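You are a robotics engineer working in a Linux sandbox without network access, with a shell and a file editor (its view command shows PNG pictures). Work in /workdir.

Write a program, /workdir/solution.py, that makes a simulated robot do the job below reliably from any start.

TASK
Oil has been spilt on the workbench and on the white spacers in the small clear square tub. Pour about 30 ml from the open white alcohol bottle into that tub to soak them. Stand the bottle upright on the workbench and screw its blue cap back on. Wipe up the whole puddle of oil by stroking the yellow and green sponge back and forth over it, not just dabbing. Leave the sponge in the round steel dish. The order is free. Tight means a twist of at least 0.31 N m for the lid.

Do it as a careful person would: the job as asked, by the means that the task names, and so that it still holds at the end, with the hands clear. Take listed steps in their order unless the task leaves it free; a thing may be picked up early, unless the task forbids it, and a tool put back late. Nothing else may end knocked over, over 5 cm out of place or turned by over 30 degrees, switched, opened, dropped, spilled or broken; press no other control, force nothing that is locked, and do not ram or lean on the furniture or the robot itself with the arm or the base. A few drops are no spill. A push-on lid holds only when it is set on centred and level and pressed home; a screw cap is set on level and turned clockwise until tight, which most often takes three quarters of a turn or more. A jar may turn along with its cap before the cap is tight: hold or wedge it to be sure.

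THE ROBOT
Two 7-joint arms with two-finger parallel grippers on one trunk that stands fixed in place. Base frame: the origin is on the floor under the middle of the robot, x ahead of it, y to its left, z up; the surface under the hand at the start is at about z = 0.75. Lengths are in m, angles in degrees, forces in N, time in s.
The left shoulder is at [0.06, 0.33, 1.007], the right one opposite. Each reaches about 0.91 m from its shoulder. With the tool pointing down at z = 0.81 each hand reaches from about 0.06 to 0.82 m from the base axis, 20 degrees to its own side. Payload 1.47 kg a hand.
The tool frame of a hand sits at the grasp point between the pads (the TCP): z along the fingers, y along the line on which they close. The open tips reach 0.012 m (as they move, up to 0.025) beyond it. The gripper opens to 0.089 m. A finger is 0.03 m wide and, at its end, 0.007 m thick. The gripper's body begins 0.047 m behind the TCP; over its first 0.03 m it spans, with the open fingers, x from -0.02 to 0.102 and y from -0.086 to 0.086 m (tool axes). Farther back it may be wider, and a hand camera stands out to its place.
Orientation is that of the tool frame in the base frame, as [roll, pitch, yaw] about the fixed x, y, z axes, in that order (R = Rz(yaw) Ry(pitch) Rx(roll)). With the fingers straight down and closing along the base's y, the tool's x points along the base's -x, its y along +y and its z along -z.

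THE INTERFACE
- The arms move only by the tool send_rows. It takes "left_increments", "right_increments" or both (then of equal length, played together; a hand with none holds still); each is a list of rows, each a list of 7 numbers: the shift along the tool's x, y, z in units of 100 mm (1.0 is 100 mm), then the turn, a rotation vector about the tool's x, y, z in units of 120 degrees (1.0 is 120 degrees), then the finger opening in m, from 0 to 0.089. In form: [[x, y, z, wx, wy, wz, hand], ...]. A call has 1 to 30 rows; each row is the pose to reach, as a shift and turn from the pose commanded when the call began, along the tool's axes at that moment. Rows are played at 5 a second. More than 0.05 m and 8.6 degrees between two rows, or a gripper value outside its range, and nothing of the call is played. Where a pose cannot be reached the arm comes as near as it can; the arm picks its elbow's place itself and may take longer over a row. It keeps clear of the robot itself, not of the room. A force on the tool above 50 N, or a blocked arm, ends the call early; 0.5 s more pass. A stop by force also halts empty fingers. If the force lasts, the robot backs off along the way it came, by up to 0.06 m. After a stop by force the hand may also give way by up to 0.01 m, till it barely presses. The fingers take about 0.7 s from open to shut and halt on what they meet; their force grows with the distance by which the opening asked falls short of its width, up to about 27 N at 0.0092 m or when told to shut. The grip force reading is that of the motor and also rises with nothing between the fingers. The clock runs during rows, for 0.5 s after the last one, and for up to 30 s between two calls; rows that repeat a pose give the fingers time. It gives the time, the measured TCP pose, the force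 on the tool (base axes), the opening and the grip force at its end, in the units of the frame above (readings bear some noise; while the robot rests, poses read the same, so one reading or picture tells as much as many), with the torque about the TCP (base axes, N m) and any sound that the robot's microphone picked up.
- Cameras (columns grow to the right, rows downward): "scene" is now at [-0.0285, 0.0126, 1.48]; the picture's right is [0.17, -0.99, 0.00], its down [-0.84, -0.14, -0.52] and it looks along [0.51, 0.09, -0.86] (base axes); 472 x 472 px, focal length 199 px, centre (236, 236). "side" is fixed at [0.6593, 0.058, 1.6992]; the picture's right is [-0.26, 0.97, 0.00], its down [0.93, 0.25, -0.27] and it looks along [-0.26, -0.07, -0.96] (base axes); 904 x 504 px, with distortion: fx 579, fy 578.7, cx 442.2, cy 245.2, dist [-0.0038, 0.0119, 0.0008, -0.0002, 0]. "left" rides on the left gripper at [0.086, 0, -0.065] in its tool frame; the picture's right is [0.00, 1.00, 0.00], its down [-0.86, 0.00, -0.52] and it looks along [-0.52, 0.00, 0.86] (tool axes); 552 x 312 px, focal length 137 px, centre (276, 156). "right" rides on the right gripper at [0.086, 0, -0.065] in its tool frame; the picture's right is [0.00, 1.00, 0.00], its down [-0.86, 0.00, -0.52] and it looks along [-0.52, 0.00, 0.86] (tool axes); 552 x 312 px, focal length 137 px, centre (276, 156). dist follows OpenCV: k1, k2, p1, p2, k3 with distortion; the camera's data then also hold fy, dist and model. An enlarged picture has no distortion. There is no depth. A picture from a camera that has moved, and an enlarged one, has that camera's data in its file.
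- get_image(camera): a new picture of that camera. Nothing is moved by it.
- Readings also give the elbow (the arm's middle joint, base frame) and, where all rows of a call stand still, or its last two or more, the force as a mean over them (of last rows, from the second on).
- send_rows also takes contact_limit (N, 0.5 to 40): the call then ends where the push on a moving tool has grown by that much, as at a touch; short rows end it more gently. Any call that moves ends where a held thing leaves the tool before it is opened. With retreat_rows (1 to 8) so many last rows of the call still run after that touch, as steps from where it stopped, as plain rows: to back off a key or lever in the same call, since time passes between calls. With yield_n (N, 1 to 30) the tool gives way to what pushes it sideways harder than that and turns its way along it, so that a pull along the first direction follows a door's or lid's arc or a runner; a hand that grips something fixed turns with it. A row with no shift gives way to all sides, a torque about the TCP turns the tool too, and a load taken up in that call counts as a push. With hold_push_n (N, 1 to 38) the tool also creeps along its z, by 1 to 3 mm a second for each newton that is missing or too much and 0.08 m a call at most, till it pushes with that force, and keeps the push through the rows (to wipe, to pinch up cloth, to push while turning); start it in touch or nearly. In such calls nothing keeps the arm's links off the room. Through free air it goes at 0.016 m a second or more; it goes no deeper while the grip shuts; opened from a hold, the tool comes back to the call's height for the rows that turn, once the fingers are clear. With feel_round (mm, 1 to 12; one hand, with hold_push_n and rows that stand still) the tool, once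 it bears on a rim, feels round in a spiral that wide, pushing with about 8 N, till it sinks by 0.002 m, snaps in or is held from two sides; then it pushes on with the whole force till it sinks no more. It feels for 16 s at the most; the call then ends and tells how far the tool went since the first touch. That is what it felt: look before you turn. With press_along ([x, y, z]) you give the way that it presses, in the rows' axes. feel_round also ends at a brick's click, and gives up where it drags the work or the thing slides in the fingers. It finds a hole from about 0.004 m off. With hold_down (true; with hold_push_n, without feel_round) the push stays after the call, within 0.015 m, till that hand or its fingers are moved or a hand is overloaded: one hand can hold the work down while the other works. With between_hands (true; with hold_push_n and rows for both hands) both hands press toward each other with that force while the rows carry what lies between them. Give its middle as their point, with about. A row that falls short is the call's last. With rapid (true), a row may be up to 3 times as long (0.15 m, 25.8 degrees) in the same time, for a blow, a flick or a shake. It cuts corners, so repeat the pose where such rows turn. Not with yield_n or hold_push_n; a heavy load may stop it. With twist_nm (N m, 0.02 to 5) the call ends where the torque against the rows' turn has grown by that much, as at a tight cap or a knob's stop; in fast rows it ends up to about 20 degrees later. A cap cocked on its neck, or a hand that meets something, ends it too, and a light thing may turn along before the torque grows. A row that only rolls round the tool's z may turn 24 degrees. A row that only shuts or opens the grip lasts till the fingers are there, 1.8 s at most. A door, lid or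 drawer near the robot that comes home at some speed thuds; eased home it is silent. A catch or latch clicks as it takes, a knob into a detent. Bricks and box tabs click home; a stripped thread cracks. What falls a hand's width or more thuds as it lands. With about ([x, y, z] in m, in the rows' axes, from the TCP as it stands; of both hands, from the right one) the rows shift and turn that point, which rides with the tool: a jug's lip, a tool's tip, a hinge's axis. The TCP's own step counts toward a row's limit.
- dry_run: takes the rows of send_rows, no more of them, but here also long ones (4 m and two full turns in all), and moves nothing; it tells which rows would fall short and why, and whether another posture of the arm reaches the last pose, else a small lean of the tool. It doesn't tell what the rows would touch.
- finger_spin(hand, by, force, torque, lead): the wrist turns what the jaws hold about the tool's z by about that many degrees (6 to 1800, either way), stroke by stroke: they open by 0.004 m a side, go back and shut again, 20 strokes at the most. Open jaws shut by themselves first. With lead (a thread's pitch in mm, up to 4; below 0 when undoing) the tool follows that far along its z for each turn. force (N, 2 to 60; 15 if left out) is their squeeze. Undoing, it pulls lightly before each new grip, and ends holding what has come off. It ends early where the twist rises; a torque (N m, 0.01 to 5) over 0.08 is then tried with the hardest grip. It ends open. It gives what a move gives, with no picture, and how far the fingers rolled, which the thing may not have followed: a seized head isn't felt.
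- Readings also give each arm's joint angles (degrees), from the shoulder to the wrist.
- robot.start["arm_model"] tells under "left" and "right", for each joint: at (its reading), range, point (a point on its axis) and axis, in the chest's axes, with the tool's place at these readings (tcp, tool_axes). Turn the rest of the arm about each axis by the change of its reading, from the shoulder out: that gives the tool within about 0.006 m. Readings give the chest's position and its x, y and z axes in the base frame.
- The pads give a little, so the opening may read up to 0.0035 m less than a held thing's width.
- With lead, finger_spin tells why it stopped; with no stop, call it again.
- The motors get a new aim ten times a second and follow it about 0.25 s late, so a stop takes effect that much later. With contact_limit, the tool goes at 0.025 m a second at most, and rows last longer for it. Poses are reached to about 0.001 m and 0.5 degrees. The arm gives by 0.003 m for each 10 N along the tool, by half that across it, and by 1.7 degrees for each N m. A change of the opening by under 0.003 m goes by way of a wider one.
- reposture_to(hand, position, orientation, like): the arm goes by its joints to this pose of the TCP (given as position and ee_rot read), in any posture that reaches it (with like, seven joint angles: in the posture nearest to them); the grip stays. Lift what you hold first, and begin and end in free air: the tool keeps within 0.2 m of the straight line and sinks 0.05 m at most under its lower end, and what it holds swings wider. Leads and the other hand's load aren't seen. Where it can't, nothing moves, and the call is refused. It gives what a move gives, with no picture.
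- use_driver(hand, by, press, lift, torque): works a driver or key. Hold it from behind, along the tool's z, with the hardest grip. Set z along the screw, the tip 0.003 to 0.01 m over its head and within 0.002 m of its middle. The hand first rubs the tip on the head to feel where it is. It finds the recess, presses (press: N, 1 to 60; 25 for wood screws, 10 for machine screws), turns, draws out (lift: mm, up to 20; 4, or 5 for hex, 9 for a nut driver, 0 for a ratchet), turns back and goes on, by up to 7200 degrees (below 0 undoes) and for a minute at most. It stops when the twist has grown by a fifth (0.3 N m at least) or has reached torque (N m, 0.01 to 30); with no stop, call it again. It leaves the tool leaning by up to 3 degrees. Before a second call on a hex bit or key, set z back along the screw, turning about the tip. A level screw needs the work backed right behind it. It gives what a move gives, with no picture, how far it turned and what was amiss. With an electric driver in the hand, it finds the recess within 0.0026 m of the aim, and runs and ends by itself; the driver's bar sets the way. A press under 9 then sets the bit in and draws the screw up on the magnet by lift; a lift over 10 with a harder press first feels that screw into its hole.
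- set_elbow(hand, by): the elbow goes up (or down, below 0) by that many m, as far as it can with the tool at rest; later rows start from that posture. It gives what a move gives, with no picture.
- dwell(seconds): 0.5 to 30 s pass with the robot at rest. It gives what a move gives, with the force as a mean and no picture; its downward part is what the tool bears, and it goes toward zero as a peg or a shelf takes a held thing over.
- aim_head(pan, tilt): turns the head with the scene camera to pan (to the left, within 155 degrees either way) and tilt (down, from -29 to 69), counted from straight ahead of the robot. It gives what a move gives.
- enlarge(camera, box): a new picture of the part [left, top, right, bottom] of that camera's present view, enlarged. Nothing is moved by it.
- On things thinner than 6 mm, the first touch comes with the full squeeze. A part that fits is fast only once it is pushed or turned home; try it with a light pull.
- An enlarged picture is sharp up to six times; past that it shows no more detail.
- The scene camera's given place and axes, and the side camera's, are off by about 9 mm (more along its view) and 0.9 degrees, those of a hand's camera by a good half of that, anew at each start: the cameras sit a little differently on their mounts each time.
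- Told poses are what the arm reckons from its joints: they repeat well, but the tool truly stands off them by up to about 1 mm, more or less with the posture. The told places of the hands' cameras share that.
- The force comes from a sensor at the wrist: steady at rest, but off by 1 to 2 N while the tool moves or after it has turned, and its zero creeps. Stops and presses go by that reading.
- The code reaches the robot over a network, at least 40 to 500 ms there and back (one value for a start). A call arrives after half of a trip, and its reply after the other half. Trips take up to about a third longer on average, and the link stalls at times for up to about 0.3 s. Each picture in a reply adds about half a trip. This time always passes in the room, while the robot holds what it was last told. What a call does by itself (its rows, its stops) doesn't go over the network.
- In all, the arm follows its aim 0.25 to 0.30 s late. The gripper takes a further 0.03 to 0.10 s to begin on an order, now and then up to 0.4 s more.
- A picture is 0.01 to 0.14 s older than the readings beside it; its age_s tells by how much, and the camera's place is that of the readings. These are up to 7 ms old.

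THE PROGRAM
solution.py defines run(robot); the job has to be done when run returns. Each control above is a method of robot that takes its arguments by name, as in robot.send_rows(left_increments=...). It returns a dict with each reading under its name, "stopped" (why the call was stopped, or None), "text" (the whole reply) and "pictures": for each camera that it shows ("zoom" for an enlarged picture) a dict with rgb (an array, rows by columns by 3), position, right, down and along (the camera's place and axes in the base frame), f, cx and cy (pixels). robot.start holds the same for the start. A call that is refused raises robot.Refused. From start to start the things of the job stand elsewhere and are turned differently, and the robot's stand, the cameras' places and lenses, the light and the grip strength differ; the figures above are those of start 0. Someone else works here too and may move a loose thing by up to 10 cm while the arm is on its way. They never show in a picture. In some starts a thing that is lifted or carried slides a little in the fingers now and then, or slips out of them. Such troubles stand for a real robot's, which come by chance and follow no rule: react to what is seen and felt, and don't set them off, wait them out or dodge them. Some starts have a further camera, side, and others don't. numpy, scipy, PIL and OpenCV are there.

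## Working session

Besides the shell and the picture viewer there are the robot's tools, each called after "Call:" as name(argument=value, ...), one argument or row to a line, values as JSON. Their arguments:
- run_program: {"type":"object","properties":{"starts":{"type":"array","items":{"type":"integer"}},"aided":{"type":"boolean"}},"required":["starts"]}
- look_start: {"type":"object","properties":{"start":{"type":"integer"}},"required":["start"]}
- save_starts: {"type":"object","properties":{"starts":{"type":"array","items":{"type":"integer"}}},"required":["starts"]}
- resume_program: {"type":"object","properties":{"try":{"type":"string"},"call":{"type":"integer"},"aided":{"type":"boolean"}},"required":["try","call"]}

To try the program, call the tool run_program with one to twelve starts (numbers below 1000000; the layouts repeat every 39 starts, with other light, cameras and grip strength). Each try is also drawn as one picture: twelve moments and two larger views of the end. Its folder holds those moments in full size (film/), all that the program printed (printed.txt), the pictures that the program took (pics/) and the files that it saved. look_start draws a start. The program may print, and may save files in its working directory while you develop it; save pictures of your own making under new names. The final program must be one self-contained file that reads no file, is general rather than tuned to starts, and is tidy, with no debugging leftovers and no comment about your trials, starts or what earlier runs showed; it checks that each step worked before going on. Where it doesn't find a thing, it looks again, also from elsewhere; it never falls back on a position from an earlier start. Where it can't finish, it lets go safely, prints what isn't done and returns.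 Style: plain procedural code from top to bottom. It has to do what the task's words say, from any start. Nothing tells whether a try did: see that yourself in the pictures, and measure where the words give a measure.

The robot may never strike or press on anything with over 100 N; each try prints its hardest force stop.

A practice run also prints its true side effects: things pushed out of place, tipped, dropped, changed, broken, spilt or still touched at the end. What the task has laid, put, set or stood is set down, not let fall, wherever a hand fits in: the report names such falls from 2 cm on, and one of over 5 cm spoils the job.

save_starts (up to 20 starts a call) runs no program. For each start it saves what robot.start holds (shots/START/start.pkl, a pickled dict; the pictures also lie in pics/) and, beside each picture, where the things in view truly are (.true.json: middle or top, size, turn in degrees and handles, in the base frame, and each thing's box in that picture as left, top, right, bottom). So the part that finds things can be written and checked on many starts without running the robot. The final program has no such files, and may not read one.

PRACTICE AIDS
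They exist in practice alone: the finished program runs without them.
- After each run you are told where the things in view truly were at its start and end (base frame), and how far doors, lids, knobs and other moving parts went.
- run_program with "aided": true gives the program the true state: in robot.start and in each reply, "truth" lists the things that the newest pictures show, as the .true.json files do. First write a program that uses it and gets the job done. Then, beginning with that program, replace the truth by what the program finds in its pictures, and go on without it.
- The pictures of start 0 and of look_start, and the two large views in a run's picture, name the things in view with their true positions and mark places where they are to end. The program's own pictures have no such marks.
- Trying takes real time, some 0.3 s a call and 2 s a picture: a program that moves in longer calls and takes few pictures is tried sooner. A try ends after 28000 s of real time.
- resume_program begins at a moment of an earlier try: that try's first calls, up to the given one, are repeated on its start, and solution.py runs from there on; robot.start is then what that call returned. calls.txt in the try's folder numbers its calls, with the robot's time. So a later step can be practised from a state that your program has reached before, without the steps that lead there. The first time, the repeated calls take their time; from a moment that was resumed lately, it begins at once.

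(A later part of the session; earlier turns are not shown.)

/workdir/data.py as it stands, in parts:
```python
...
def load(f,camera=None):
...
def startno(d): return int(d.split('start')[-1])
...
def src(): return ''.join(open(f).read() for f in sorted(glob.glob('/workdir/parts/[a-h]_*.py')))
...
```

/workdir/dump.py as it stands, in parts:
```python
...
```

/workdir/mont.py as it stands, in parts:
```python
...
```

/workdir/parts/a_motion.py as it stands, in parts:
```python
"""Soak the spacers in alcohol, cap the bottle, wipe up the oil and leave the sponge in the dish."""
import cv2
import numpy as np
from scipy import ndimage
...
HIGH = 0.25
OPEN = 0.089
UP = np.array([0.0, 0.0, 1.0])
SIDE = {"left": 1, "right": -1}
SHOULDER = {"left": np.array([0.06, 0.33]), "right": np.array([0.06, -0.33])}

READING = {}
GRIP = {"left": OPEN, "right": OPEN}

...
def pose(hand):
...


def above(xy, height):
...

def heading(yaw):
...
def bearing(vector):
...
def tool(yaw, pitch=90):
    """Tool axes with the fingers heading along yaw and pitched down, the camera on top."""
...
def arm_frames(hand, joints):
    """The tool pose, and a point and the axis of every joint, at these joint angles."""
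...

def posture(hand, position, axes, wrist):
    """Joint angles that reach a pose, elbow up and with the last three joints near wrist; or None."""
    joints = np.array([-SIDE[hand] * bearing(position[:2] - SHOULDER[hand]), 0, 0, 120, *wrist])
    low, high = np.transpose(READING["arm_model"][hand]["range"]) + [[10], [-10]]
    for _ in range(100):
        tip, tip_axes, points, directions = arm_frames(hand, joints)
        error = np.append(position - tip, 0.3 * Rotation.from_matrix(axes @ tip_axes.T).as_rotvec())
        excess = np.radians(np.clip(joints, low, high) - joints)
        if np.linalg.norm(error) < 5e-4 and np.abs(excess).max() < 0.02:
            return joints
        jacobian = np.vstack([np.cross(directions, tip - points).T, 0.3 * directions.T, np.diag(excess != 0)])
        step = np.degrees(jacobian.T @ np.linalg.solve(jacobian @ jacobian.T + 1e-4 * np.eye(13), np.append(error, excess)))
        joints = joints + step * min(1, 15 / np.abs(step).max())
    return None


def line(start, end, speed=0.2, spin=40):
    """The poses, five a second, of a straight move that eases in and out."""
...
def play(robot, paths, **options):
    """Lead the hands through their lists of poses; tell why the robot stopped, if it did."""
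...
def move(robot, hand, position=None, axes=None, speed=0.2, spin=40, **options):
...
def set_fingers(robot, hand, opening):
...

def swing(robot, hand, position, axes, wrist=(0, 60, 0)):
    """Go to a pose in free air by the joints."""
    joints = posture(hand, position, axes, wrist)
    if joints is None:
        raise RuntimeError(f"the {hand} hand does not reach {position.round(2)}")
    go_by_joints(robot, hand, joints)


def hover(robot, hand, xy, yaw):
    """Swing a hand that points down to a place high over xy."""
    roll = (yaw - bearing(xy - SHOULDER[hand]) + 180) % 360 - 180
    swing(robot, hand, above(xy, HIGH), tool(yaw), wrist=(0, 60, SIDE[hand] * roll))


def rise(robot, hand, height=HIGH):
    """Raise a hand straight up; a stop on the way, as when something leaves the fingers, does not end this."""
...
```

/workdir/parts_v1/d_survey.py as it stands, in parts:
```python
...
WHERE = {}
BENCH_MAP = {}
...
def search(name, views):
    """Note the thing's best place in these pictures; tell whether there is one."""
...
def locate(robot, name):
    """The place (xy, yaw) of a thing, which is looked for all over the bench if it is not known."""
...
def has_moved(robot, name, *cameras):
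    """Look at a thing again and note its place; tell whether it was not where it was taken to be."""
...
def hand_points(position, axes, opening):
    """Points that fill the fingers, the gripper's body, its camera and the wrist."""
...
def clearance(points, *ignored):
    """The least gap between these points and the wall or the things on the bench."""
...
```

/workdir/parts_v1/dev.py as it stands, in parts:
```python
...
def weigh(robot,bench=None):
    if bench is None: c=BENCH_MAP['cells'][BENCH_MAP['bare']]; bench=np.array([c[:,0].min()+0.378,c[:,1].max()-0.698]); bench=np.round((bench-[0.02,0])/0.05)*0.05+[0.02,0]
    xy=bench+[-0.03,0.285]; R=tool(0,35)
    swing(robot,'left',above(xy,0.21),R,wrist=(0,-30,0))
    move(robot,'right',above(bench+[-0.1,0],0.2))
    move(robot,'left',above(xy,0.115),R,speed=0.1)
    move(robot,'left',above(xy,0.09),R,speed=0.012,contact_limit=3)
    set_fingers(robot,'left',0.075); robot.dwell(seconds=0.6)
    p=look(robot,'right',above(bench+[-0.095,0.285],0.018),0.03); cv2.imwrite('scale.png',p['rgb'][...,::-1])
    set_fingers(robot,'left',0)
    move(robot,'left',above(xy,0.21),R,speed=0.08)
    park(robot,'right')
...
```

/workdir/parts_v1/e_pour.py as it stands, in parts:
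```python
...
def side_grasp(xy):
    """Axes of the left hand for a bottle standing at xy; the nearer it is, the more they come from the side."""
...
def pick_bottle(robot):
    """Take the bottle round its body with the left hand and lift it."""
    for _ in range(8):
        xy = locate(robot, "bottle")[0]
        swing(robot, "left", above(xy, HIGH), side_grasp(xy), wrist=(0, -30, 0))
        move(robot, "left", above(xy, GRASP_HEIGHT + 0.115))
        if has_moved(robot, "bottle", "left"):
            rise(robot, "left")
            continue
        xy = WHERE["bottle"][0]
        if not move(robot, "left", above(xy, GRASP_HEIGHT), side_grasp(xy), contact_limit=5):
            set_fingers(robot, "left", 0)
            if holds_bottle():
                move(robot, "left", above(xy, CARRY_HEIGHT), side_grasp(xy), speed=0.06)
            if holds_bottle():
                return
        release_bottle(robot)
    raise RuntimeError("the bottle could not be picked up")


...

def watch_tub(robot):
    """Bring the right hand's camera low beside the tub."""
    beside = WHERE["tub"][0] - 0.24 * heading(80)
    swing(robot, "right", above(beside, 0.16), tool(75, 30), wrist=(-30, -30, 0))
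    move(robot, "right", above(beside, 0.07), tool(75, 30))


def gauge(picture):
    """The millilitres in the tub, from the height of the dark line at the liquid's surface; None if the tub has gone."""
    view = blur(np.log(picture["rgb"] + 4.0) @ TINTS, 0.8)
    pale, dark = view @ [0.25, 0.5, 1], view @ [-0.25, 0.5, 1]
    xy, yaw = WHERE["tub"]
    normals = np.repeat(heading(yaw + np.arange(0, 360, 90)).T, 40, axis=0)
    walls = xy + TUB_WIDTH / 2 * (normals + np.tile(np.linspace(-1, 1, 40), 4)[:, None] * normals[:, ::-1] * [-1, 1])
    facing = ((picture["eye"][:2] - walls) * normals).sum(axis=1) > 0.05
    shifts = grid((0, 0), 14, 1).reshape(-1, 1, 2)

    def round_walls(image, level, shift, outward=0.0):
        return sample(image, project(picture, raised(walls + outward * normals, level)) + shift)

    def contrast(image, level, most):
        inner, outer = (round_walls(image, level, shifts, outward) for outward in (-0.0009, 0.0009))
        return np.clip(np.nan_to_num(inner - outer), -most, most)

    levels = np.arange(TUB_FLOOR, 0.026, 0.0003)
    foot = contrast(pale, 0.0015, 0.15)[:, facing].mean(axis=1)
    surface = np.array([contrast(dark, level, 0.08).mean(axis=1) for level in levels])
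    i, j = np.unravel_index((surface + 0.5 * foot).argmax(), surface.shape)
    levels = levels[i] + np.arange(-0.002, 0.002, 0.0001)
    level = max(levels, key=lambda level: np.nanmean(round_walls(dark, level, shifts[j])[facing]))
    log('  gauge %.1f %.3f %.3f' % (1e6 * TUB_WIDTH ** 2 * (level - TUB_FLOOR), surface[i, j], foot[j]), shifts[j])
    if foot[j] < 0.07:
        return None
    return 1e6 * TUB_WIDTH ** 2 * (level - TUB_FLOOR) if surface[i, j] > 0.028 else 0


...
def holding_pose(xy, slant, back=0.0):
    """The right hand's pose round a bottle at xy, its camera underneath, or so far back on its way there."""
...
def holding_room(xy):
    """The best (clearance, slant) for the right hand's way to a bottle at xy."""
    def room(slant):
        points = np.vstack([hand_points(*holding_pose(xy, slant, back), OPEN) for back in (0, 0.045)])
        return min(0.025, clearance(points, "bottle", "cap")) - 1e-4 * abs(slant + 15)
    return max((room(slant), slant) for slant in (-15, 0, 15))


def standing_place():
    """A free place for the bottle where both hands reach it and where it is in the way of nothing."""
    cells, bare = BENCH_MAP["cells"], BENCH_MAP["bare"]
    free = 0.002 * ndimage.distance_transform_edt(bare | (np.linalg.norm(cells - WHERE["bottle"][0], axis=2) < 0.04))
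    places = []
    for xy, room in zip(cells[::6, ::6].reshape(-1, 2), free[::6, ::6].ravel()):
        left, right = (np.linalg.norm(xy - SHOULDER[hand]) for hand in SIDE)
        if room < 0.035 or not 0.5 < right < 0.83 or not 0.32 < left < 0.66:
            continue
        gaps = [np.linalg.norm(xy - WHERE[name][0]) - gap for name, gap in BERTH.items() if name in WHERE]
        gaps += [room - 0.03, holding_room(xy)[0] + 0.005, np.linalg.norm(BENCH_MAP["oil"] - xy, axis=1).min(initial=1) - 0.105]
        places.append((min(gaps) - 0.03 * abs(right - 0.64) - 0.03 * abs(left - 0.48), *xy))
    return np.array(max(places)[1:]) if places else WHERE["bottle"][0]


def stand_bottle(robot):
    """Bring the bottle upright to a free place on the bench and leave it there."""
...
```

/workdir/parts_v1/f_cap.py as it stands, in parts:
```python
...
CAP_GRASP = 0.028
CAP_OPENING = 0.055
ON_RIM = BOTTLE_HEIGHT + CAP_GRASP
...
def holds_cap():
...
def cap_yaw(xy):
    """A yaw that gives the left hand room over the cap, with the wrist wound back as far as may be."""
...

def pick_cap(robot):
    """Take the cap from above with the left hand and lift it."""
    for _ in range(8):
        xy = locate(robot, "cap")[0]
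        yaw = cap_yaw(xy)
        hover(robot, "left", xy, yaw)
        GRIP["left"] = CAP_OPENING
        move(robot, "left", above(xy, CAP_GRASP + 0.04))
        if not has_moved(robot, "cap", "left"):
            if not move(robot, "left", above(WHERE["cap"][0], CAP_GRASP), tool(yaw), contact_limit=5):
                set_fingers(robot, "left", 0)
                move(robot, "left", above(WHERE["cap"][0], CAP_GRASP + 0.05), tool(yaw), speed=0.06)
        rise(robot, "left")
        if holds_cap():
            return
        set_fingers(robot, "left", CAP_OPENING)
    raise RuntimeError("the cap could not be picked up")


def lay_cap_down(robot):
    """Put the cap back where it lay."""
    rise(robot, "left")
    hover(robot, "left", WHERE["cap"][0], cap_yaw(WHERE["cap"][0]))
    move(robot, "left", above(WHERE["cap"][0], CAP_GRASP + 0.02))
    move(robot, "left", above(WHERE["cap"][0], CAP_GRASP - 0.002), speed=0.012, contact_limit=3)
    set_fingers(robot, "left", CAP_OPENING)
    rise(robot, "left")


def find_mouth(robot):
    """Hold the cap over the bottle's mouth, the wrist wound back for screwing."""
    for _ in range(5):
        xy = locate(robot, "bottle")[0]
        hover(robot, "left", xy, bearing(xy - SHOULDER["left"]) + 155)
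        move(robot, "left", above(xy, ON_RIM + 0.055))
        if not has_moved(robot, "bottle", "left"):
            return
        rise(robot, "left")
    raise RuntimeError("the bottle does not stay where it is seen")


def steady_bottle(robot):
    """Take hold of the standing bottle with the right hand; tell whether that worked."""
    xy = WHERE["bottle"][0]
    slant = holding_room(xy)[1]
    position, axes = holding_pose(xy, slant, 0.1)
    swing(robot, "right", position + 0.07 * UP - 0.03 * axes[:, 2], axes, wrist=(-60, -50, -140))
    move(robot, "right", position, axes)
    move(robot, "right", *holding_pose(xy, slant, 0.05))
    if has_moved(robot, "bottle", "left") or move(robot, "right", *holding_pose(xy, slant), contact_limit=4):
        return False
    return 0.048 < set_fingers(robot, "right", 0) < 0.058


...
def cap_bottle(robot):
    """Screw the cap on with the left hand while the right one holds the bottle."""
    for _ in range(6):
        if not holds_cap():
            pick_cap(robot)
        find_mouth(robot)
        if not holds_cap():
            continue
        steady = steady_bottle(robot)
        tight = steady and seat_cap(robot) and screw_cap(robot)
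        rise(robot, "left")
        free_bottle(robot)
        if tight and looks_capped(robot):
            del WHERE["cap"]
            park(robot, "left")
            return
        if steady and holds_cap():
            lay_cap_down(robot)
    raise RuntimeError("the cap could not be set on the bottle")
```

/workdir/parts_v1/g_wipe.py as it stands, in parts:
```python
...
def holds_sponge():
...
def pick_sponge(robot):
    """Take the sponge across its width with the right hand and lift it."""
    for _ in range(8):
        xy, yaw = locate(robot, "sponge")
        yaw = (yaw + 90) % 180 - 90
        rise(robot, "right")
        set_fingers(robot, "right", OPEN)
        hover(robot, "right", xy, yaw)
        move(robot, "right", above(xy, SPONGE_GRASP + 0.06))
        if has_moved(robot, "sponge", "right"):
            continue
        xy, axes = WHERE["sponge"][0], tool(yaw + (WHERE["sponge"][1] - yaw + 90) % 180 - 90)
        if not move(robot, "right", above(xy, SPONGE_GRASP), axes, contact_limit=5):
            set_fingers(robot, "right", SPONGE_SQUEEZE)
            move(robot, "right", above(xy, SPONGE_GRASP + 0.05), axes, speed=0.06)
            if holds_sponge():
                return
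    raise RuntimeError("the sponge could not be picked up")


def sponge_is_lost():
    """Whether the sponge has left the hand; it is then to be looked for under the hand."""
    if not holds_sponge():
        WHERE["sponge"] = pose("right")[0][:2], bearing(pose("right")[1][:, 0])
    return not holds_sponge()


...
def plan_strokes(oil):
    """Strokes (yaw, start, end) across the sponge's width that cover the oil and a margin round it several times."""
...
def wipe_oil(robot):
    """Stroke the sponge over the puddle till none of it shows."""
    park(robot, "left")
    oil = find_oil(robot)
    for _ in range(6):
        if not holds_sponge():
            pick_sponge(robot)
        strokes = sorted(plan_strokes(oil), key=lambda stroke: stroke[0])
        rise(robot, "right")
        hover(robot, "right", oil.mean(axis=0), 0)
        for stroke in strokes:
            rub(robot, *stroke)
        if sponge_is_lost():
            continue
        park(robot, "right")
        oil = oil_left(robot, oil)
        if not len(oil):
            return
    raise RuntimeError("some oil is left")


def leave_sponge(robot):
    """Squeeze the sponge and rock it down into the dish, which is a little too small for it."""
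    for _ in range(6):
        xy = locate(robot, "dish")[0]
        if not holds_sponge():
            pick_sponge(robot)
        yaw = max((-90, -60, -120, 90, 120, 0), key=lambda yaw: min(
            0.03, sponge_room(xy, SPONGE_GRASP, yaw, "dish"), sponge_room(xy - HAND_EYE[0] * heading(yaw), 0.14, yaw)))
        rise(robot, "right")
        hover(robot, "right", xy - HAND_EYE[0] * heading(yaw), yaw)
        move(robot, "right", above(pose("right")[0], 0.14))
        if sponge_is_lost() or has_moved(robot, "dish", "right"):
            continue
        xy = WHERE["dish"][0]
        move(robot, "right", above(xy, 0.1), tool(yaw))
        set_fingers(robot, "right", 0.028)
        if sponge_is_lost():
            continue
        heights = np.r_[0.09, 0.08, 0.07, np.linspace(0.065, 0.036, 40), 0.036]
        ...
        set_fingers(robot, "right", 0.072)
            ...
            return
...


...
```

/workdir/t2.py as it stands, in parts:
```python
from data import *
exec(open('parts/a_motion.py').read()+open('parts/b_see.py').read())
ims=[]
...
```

```bash
cd /workdir && python3 - <<'E'
p='parts/a_motion.py'; s=open(p).read()
s=s.replace('''def posture(hand, position, axes, wrist):
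    """Joint angles that reach a pose, elbow up and with the last three joints near wrist; or None."""
    joints = np.array([-SIDE[hand] * bearing(position[:2] - SHOULDER[hand]), 0, 0, 120, *wrist])
''','''def posture(hand, position, axes, like):
    """Joint angles that reach a pose with the arm like this, turned toward it; or None."""
    joints = like - SIDE[hand] * bearing(position[:2] - SHOULDER[hand]) * np.eye(7)[0]
''')
s=s.replace('def swing(robot, hand, position, axes, wrist=(0, 60, 0)):','def swing(robot, hand, position, axes, like=POINTING_DOWN):').replace('joints = posture(hand, position, axes, wrist)','joints = posture(hand, position, axes, like)')
s=s.replace('tool(yaw), wrist=(0, 60, SIDE[hand] * roll))','tool(yaw), POINTING_DOWN[:6] + (SIDE[hand] * roll,))')
s=s.replace('''
READING = {}''','''POINTING_DOWN = (0, 0, 0, 120, 0, 60, 0)
POINTING_AHEAD = (0, 0, 0, 120, 0, -30, 0)
CAMERA_UNDERNEATH = (60, 30, -60, 135, 20, -25, -160)

READING = {}''')
open(p,'w').write(s)
p='parts/e_pour.py'; s=open(p).read()
s=s.replace('wrist=(0, -30, 0)','POINTING_AHEAD')
open(p,'w').write(s)
p='parts/f_cap.py'; s=open(p).read()
s=s.replace('wrist=(-60, -50, -140)','CAMERA_UNDERNEATH')
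open(p,'w').write(s)
p='parts/dev.py'; s=open(p).read()
s=s.replace('wrist=(0,-30,0)','POINTING_AHEAD')
open(p,'w').write(s)
E
cat > t13.py <<'E'
from data import *
exec(src())
READING.update(pickle.load(open('shots/0/start.pkl','rb')))
for r in (0.45,0.5,0.55,0.6,0.7,0.8,0.85):
   for sl in (-15,0,15):
    xy=SHOULDER['right']+r*heading(55); s=np.sign(sl); out=[]
    p,a=holding_pose(xy,sl,0.1); like=CAMERA_UNDERNEATH
    for P in ((p+0.07*UP-0.03*a[:,2],a),(p,a),holding_pose(xy,sl)):
        q=posture('right',*P,like); out.append(None if q is None else q.round().astype(int).tolist())
        if q is not None: like=q-bearing(P[0][:2]-SHOULDER['right'])*np.eye(7)[0]; el=arm_frames('right',q)[2][3]
    print(r,sl,*out,el.round(2))
print('watch')
for x,y in ((.36,.05),(.38,.14),(.38,.5),(.5,.1),(.5,.3),(.55,.55),(.63,.51),(.67,.52),(.7,.4),(.67,.14),(.72,.56),(.77,.3)):
    tub=np.array([x,y]); r=np.linalg.norm(tub-SHOULDER['right'])
    b=np.interp(r,(0.75,1.03),(80,bearing(tub-SHOULDER['right'])+10))
    t=tub-0.24*heading(b)
    print(x,y,round(r,2),round(b),*[None if q is None else q.round().astype(int).tolist() for q in [posture('right',above(t,h),tool(b-5,30),POINTING_AHEAD) for h in (0.16,0.07)]])
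E
python3 t13.py; grep -A8 'repos.* R .*60, -1[45]' runs/02*/log.txt | grep ' R \[' | cut -c1-190 | head -16
```

```text
0.45 -15 None None [113, 41, -42, 162, 18, -61, -146] [ 0.01 -0.11  1.2 ]
0.45 0 None None [95, 41, -41, 161, -7, -75, -153] [ 0.08 -0.1   1.2 ]
0.45 15 None None [80, 43, -41, 156, -31, -82, -160] [ 0.13 -0.11  1.19]
0.5 -15 None [126, 24, -42, 171, 34, -57, -159] [115, 46, -49, 154, 12, -54, -140] [-0.   -0.1   1.19]
0.5 0 None [126, 65, -76, 171, -21, -84, -117] [110, 58, -60, 152, -15, -72, -128] [ 0.01 -0.07  1.14]
0.5 15 [165, 11, -152, 170, -69, -56, -157] [79, 33, -51, 165, -44, -82, -165] [79, 43, -40, 147, -32, -75, -156] [ 0.14 -0.11  1.19]
0.55 -15 None [129, 31, -52, 164, 24, -50, -153] [108, 46, -45, 144, 11, -48, -145] [ 0.02 -0.09  1.18]
0.55 0 [155, 32, -115, 171, -37, -52, -137] [109, 36, -58, 165, -14, -69, -148] [98, 49, -49, 143, -14, -63, -140] [ 0.07 -0.08  1.17]
0.55 15 [82, -6, -59, 164, -58, -44, -165] [81, 34, -50, 157, -42, -76, -158] [79, 46, -41, 137, -33, -69, -150] [ 0.14 -0.1   1.18]
0.6 -15 [165, 25, -90, 160, 28, -31, -165] [125, 36, -54, 155, 18, -45, -149] [104, 50, -46, 135, 8, -43, -143] [ 0.03 -0.08  1.17]
0.6 0 [160, 10, -110, 164, -13, -43, -164] [84, 26, -31, 156, -7, -60, -165] [78, 42, -27, 134, -9, -53, -158] [ 0.13 -0.11  1.19]
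0.6 15 [82, 7, -56, 154, -57, -50, -154] [78, 35, -46, 147, -42, -70, -154] [76, 48, -38, 127, -35, -63, -146] [ 0.15 -0.1   1.17]
0.7 -15 [129, 28, -63, 141, 22, -27, -164] [109, 41, -46, 135, 16, -36, -152] [92, 55, -39, 112, 10, -31, -148] [ 0.08 -0.06  1.14]
0.7 0 [96, 16, -47, 144, -16, -38, -159] [88, 37, -40, 136, -15, -50, -150] [78, 53, -33, 111, -17, -42, -144] [ 0.14 -0.08  1.15]
0.7 15 [68, 21, -37, 132, -57, -48, -142] [67, 39, -33, 127, -44, -57, -148] [64, 54, -27, 103, -42, -48, -140] [ 0.2  -0.1   1.14]
0.8 -15 [108, 38, -51, 120, 14, -19, -157] [97, 50, -41, 113, 14, -26, -153] [82, 66, -36, 83, 11, -17, -150] [ 0.13 -0.05  1.09]
0.8 0 [77, 28, -30, 122, -23, -30, -151] [75, 44, -28, 114, -18, -37, -149] [64, 62, -20, 82, -22, -25, -145] [ 0.2  -0.08  1.1 ]
0.8 15 [52, 33, -18, 107, -65, -38, -130] [53, 47, -18, 102, -51, -42, -141] [45, 67, -4, 65, -69, -26, -124] [ 0.27 -0.13  1.07]
0.85 -15 [100, 43, -46, 108, 12, -14, -155] [92, 56, -39, 99, 14, -19, -152] [76, 75, -36, 63, 12, -6, -149] [ 0.16 -0.05  1.04]
0.85 0 [68, 34, -22, 109, -25, -24, -149] [69, 49, -23, 101, -20, -30, -149] [56, 71, -9, 62, -26, -14, -148] [ 0.23 -0.09  1.06]
0.85 15 [41, 40, -5, 90, -77, -30, -120] [44, 53, -5, 86, -60, -32, -136] [25, 88, 57, 53, -81, 6, -165] [ 0.31 -0.17  0.99]
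watch
0.36 0.05 0.48 80 [12, 9, -38, 162, -104, -68, 10] [8, 36, -30, 161, -88, -77, -15]
0.38 0.14 0.57 80 [27, 8, -30, 162, -83, -62, 13] [25, 34, -22, 160, -67, -76, -8]
0.38 0.5 0.89 79 [59, 29, -3, 123, -29, -35, 17] [60, 43, -3, 120, -22, -45, 9]
0.5 0.1 0.62 80 [11, 24, -21, 133, -93, -67, 27] [10, 40, -18, 133, -83, -70, 11]
0.5 0.3 0.77 79 [33, 26, -12, 129, -68, -51, 30] [33, 40, -10, 128, -56, -58, 16]
0.55 0.55 1.01 72 [44, 46, 9, 92, -36, -19, 21] [49, 58, 3, 88, -28, -27, 15]
0.63 0.51 1.02 67 [38, 48, 10, 89, -37, -18, 20] [43, 59, 4, 86, -29, -26, 15]
0.67 0.52 1.05 64 [37, 53, 13, 80, -34, -12, 17] [41, 64, 8, 76, -28, -20, 13]
0.7 0.4 0.97 63 [26, 43, 9, 96, -53, -23, 32] [32, 55, 3, 94, -40, -32, 20]
0.67 0.14 0.77 78 [6, 46, -10, 88, -97, -63, 53] [6, 56, -10, 88, -90, -62, 42]
0.72 0.56 1.11 63 [36, 70, 26, 53, -33, 3, 6] [38, 82, 25, 44, -33, -2, 3]
0.77 0.3 0.95 60 [15, 44, 9, 93, -70, -27, 44] [21, 54, 2, 94, -52, -35, 27]
runs/020_start26/log.txt:#82 repos  t 184.7 R [0.4429, 0.0987, 0.944] [-180, 60, -150] F [-0.4, 0.1, 0.5] Mz -0.02 w 88.8 0.1 q [118, 27, -62, 140, 24, -26, -166]   
runs/020_start26/log.txt-#83 send_  t 186.0 R [0.4662, 0.1125, 0.859] [180, 60, -150] F [-0.2, -0.3, 0.7] Mz 0.03 w 88.8 0.1 q [101, 43, -49, 135, 12, -35, -147]   
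runs/020_start26/log.txt-#84 send_  t 187.2 R [0.5099, 0.1354, 0.839] [180, 60, -150] F [0.0, 0.0, 0.6] Mz 0.01 w 88.8 0.1 q [91, 49, -45, 124, 8, -34, -144]   
runs/020_start26/log.txt-#86 send_ {'contact_limit': 4} t 190.1 R [0.5523, 0.161, 0.8194] [180, 60, -150] F [0.1, 0.1, 0.2] Mz -0.01 w 88.8 0.1 q [84, 56, -42, 112, 5, -30, -142]   
runs/020_start26/log.txt-#87 send_  t 191.5 R [0.5523, 0.1611, 0.8195] [180, 60, -150] F [-0.4, -0.3, 0.1] Mz -0.01 w 51.9 27.9 q [84, 56, -42, 112, 5, -30, -142]   
runs/020_start34/log.txt:#81 repos  t 215.2 R [0.4116, 0.1278, 0.9441] [180, 60, -146] F [0.7, -0.5, 0.4] Mz 0.1 w 88.8 0.0 q [121, 27, -60, 140, 24, -27, -166]   
runs/020_start34/log.txt-#82 send_  t 217.8 R [0.433, 0.1408, 0.8593] [-180, 60, -146] F [0.6, -0.5, 0.5] Mz 0.09 w 88.8 0.0 q [105, 43, -48, 135, 13, -35, -148]   
runs/020_start34/log.txt-#83 send_  t 219.4 R [0.4746, 0.1689, 0.8388] [179, 60, -146] F [1.1, -0.5, 0.6] Mz 0.11 w 88.8 0.0 q [95, 49, -44, 124, 8, -33, -145]   
runs/020_start34/log.txt-#85 send_ {'contact_limit': 4} t 223.2 R [0.515, 0.1983, 0.8191] [-180, 60, -146] F [-0.2, -0.1, -0.1] Mz 0.0 w 88.8 0.0 q [88, 56, -42, 111, 6, -30, -142]   
runs/020_start34/log.txt-#86 send_  t 225.0 R [0.5155, 0.1981, 0.8192] [-180, 60, -146] F [0.1, -0.2, 0.1] Mz 0.01 w 53.7 27.7 q [88, 56, -42, 111, 6, -30, -142]   
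runs/023_start38/log.txt:#51 repos  t 110.9 R [0.4116, 0.138, 0.9444] [-180, 60, -145] F [-0.1, 0.3, 0.6] Mz -0.02 w 88.9 0.0 q [121, 28, -61, 139, 21, -26, -163]   
runs/023_start38/log.txt-#52 send_  t 112.3 R [0.4326, 0.1529, 0.8585] [180, 60, -145] F [-0.3, 0.1, 0.2] Mz -0.02 w 88.9 0.0 q [105, 44, -49, 133, 11, -34, -146]   
runs/023_start38/log.txt-#53 send_  t 113.5 R [0.4736, 0.1814, 0.8387] [180, 60, -146] F [-0.3, 0.3, 0.6] Mz -0.03 w 88.9 0.0 q [96, 50, -45, 122, 7, -32, -143]   
runs/023_start38/log.txt-#55 send_ {'contact_limit': 4} t 116.5 R [0.5161, 0.2094, 0.8192] [180, 60, -146] F [-0.3, -0.1, 0.2] Mz -0.01 w 88.9 0.0 q [87, 57, -42, 109, 5, -29, -141]   
runs/023_start38/log.txt-#56 send_  t 118.0 R [0.516, 0.2094, 0.8192] [180, 60, -146] F [-0.3, 0.0, 0.0] Mz -0.02 w 52.1 27.4 q [87, 57, -42, 109, 5, -29, -141]   
```

```bash
cd /workdir && python3 - <<'E'
p='parts/e_pour.py'; s=open(p).read()
a=s.index('def watch_tub'); b=s.index('def gauge')
s=s[:a]+'''def watch_tub(robot):
    """Bring the right hand's camera low beside the tub; the farther off that is, the more in line with the arm."""
    reach = WHERE["tub"][0] - SHOULDER["right"]
    yaw = np.interp(np.linalg.norm(reach), (0.75, 1.03), (75, bearing(reach) + 5))
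    beside = WHERE["tub"][0] - max(0.24, np.linalg.norm(reach) - 0.82) * heading(yaw + 5)
    swing(robot, "right", above(beside, 0.16), tool(yaw, 30), POINTING_AHEAD)
    move(robot, "right", above(beside, 0.07), tool(yaw, 30))


'''+s[b:]
s=s.replace('''    return max((room(slant), slant) for slant in (-15, 0, 15))
''','''    reach = np.linalg.norm(xy - SHOULDER["right"])
    return max([(room(slant), slant) for slant in (-15, 0, 15) if 0.61 - slant / 300 < reach < 0.85], default=(-1, 0))
''')
s=s.replace('not 0.5 < right < 0.83','not 0.6 < right < 0.83').replace('abs(right - 0.64)','abs(right - 0.72)')
open(p,'w').write(s)
E
cat > t14.py <<'E'
from data import *
exec(src())
READING.update(pickle.load(open('shots/0/start.pkl','rb')))
seen=set()
for f in sorted(glob.glob('runs/0*/state1[0-9].pkl'))[::-1]:
    n=startno(os.path.dirname(f))
    if n in seen: continue
    S=pickle.load(open(f,'rb'))
    if 'wall' not in S['BENCH_MAP']: continue
    seen.add(n); WHERE.clear(); WHERE.update(S['WHERE']); BENCH_MAP.update(S['BENCH_MAP'])
    xy=standing_place()
    print(n,xy,[round(np.linalg.norm(xy-SHOULDER[h]),2) for h in SIDE],holding_room(xy),{k:round(np.linalg.norm(xy-v[0]),3) for k,v in WHERE.items()},round(np.linalg.norm(BENCH_MAP['oil']-xy,axis=1).min(),3))
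E
python3 t14.py | sed 's/np.float64//g'; python3 mont.py 4 0.6 runs/023_start{11,15,32}/scale.png runs/023_start11/oil*.png runs/023_start15/oil*.png runs/023_start32/oil*.png runs/023_start38/oil*.png
```

```text
38 [0.532 0.212] [(0.49), (0.72)] (0.025, -15) {'cap': (0.124), 'bottle': (0.063), 'tub': (0.309), 'sponge': (0.582), 'dish': (0.389)} 0.158
32 [0.496 0.2  ] [(0.45), (0.69)] (0.025, -15) {'cap': (0.25), 'bottle': (0.281), 'tub': (0.129), 'sponge': (0.675), 'dish': (0.473)} 0.263
15 [0.544 0.2  ] [(0.5), (0.72)] (0.0235, 0) {'cap': (0.249), 'bottle': (0.182), 'tub': (0.148), 'sponge': (0.418), 'dish': (0.576)} 0.263
11 [0.532 0.212] [(0.49), (0.72)] (0.025, -15) {'cap': (0.211), 'bottle': (0.172), 'tub': (0.207), 'sponge': (0.537), 'dish': (0.287)} 0.224
34 [0.532 0.212] [(0.49), (0.72)] (0.025, -15) {'cap': (0.141), 'bottle': (0.129), 'tub': (0.237), 'sponge': (0.508), 'dish': (0.207)} 0.162
26 [0.556 0.212] [(0.51), (0.73)] (0.025, -15) {'cap': (0.173), 'bottle': (0.051), 'tub': (0.158), 'sponge': (0.486), 'dish': (0.4)} 0.213
3 [0.592 0.164] [(0.56), (0.73)] ((0.021349364905389003), -15) {'cap': (0.151), 'bottle': (0.064), 'tub': (0.122), 'sponge': (0.324), 'dish': (0.287)} 0.137
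```

View /workdir/v/m.png

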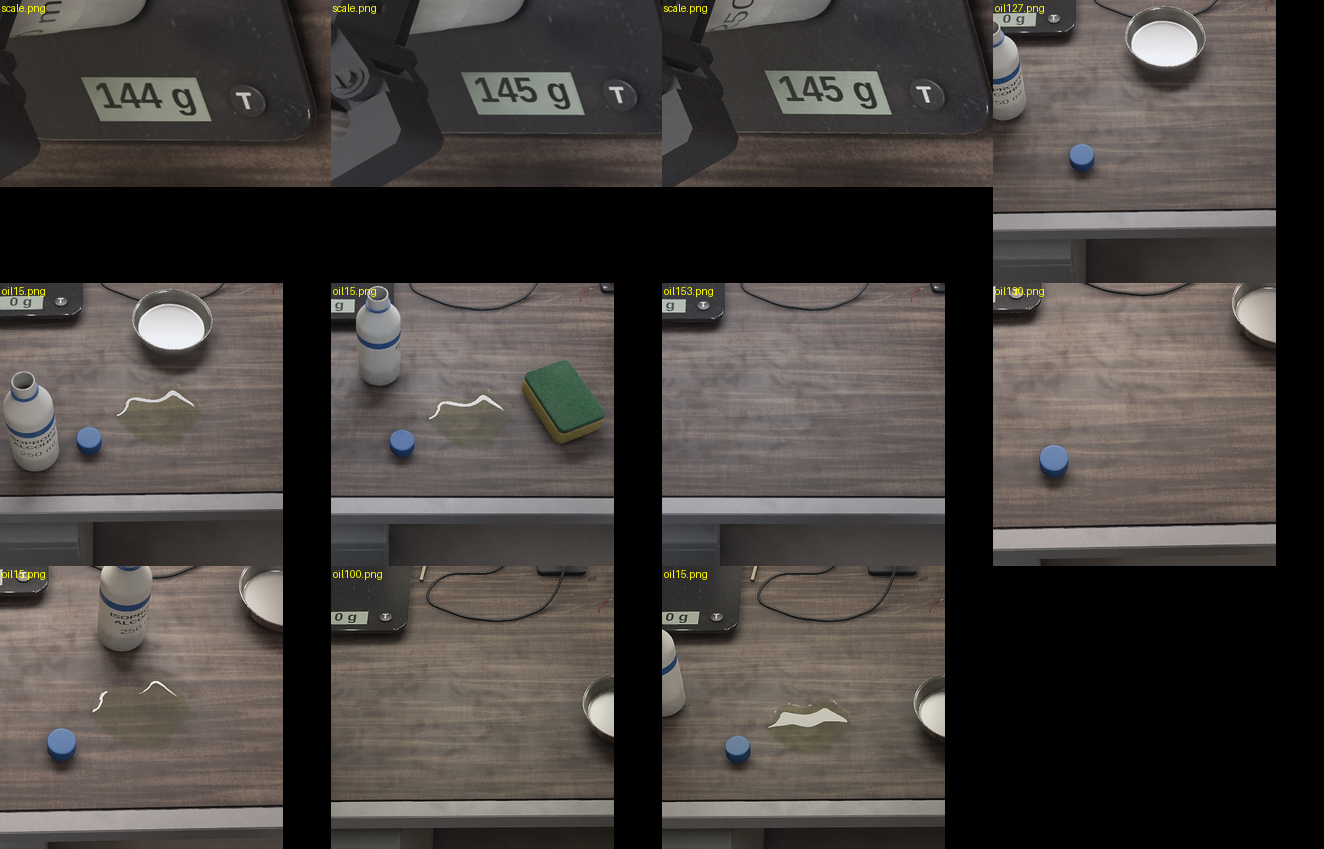

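```bash
cd /workdir && python3 - <<'E'
def sub(p,*pairs):
    p='parts/'+p; s=open(p).read()
    for a,b in zip(pairs[::2],pairs[1::2]):
        assert s.count(a)==1,(p,a,s.count(a)); s=s.replace(a,b)
    open(p,'w').write(s)
open('ed.py','w').write('''def sub(p,*pairs):
    p='/workdir/parts/'+p; s=open(p).read()
    for a,b in zip(pairs[::2],pairs[1::2]):
        assert s.count(a)==1,(p,a,s.count(a)); s=s.replace(a,b)
    open(p,'w').write(s)
def redef(p,name,text):
    import re
    p='/workdir/parts/'+p; s=open(p).read()
    a=s.index('def '+name+'('); m=re.search(r'\\n\\n\\n',s[a:]); b=a+m.start()+1 if m else len(s)
    open(p,'w').write(s[:a]+text.strip('\\n')+'\\n'+s[b:])
''')
from ed import *
sub('a_motion.py','''    """Swing a hand that points down to a place high over xy."""
''','''    """Raise a hand and swing it to a place high over xy, pointing down."""
    rise(robot, hand, height)
''','def hover(robot, hand, xy, yaw):','def hover(robot, hand, xy, yaw, height=HIGH):','swing(robot, hand, above(xy, HIGH), tool(yaw)','swing(robot, hand, above(xy, height), tool(yaw)',
'import cv2\n','from itertools import takewhile\n\nimport cv2\n')
open('parts/d_survey.py','a').write('''

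def carry(robot, hand, name, xy, axes):
    """Take a thing toward xy without lifting it higher, as far as the way is clear; tell whether that is all the way."""
    way = line(pose(hand), (np.append(xy, pose(hand)[0][2]), axes), speed=0.12)
    clear = list(takewhile(lambda step: clearance(hand_points(*step, 0.04), name) > 0.04, way))
    play(robot, {hand: clear})
    return len(clear) == len(way)
''')
sub('e_pour.py','''        swing(robot, "left", above(xy, HIGH), side_grasp(xy), POINTING_AHEAD)
''','''        swing(robot, "left", above(xy, HIGH), side_grasp(xy), POINTING_AHEAD)
        GRIP["left"] = OPEN
''')
redef('f_cap.py','pick_cap','''
def pick_cap(robot):
    """Take the cap from above with the left hand and lift it."""
    for _ in range(8):
        xy = locate(robot, "cap")[0]
        yaw = cap_yaw(xy)
        hover(robot, "left", xy, yaw)
        GRIP["left"] = CAP_OPENING
        move(robot, "left", above(xy, CAP_GRASP + 0.04))
        if has_moved(robot, "cap", "left"):
            continue
        xy = WHERE["cap"][0]
        if not move(robot, "left", above(xy, CAP_GRASP), tool(yaw), contact_limit=5):
            set_fingers(robot, "left", 0)
            move(robot, "left", above(xy, CAP_GRASP + 0.04), tool(yaw), speed=0.06)
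            if holds_cap():
                return
    raise RuntimeError("the cap could not be picked up")
''')
sub('f_cap.py','''    rise(robot, "left")
    hover(robot, "left", WHERE["cap"][0]''','''    hover(robot, "left", WHERE["cap"][0]''',
'''        hover(robot, "left", xy, bearing(xy - SHOULDER["left"]) + 155)
        move(robot, "left", above(xy, ON_RIM + 0.055))
        if not has_moved(robot, "bottle", "left"):
            return
        rise(robot, "left")
''','''        hover(robot, "left", xy, bearing(xy - SHOULDER["left"]) + 155, ON_RIM + 0.055)
        if not holds_cap() or not has_moved(robot, "bottle", "left"):
            return
''',
'''        if not holds_cap():
            pick_cap(robot)
        find_mouth(robot)
        if not holds_cap():
            continue
''','''        if is_hemmed_in(locate(robot, "bottle")[0]):
            lay_cap_down(robot)
            pick_bottle(robot)
            stand_bottle(robot)
        if not holds_cap():
            pick_cap(robot)
            carry(robot, "left", "cap", WHERE["bottle"][0], pose("left")[1])
        find_mouth(robot)
        if not holds_cap() or is_hemmed_in(WHERE["bottle"][0]):
            continue
''','''        if steady and holds_cap():
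''','''        if steady:
''','''    """Put the cap back where it lay."""
''','''    """Put the cap back where it lay, if the left hand holds it."""
    if not holds_cap():
        return
''','''def steady_bottle(robot):''','''def is_hemmed_in(xy):
    return holding_room(xy)[0] < -0.01


def steady_bottle(robot):''')
sub('g_wipe.py','''        rise(robot, "right")
        hover(robot, "right", oil.mean(axis=0), 0)
''','''        if not carry(robot, "right", "sponge", oil.mean(axis=0), tool(0)):
            hover(robot, "right", oil.mean(axis=0), 0)
''','''        rise(robot, "right")
        hover(robot, "right", xy - HAND''','''        hover(robot, "right", xy - HAND''','SPONGE_GRASP + 0.05), axes','SPONGE_GRASP + 0.065), axes',
'''        if not holds_sponge():
            pick_sponge(robot)
        strokes = sorted(plan_strokes(oil), key=lambda stroke: stroke[0])
''','''        strokes = sorted(plan_strokes(oil), key=lambda stroke: stroke[0])
        if not holds_sponge():
            pick_sponge(robot)
''')
sub('h_run.py','''        rise(robot, "right")
        hover''','''        hover''')
E
./mk.sh full
```

```text
(no output)
```

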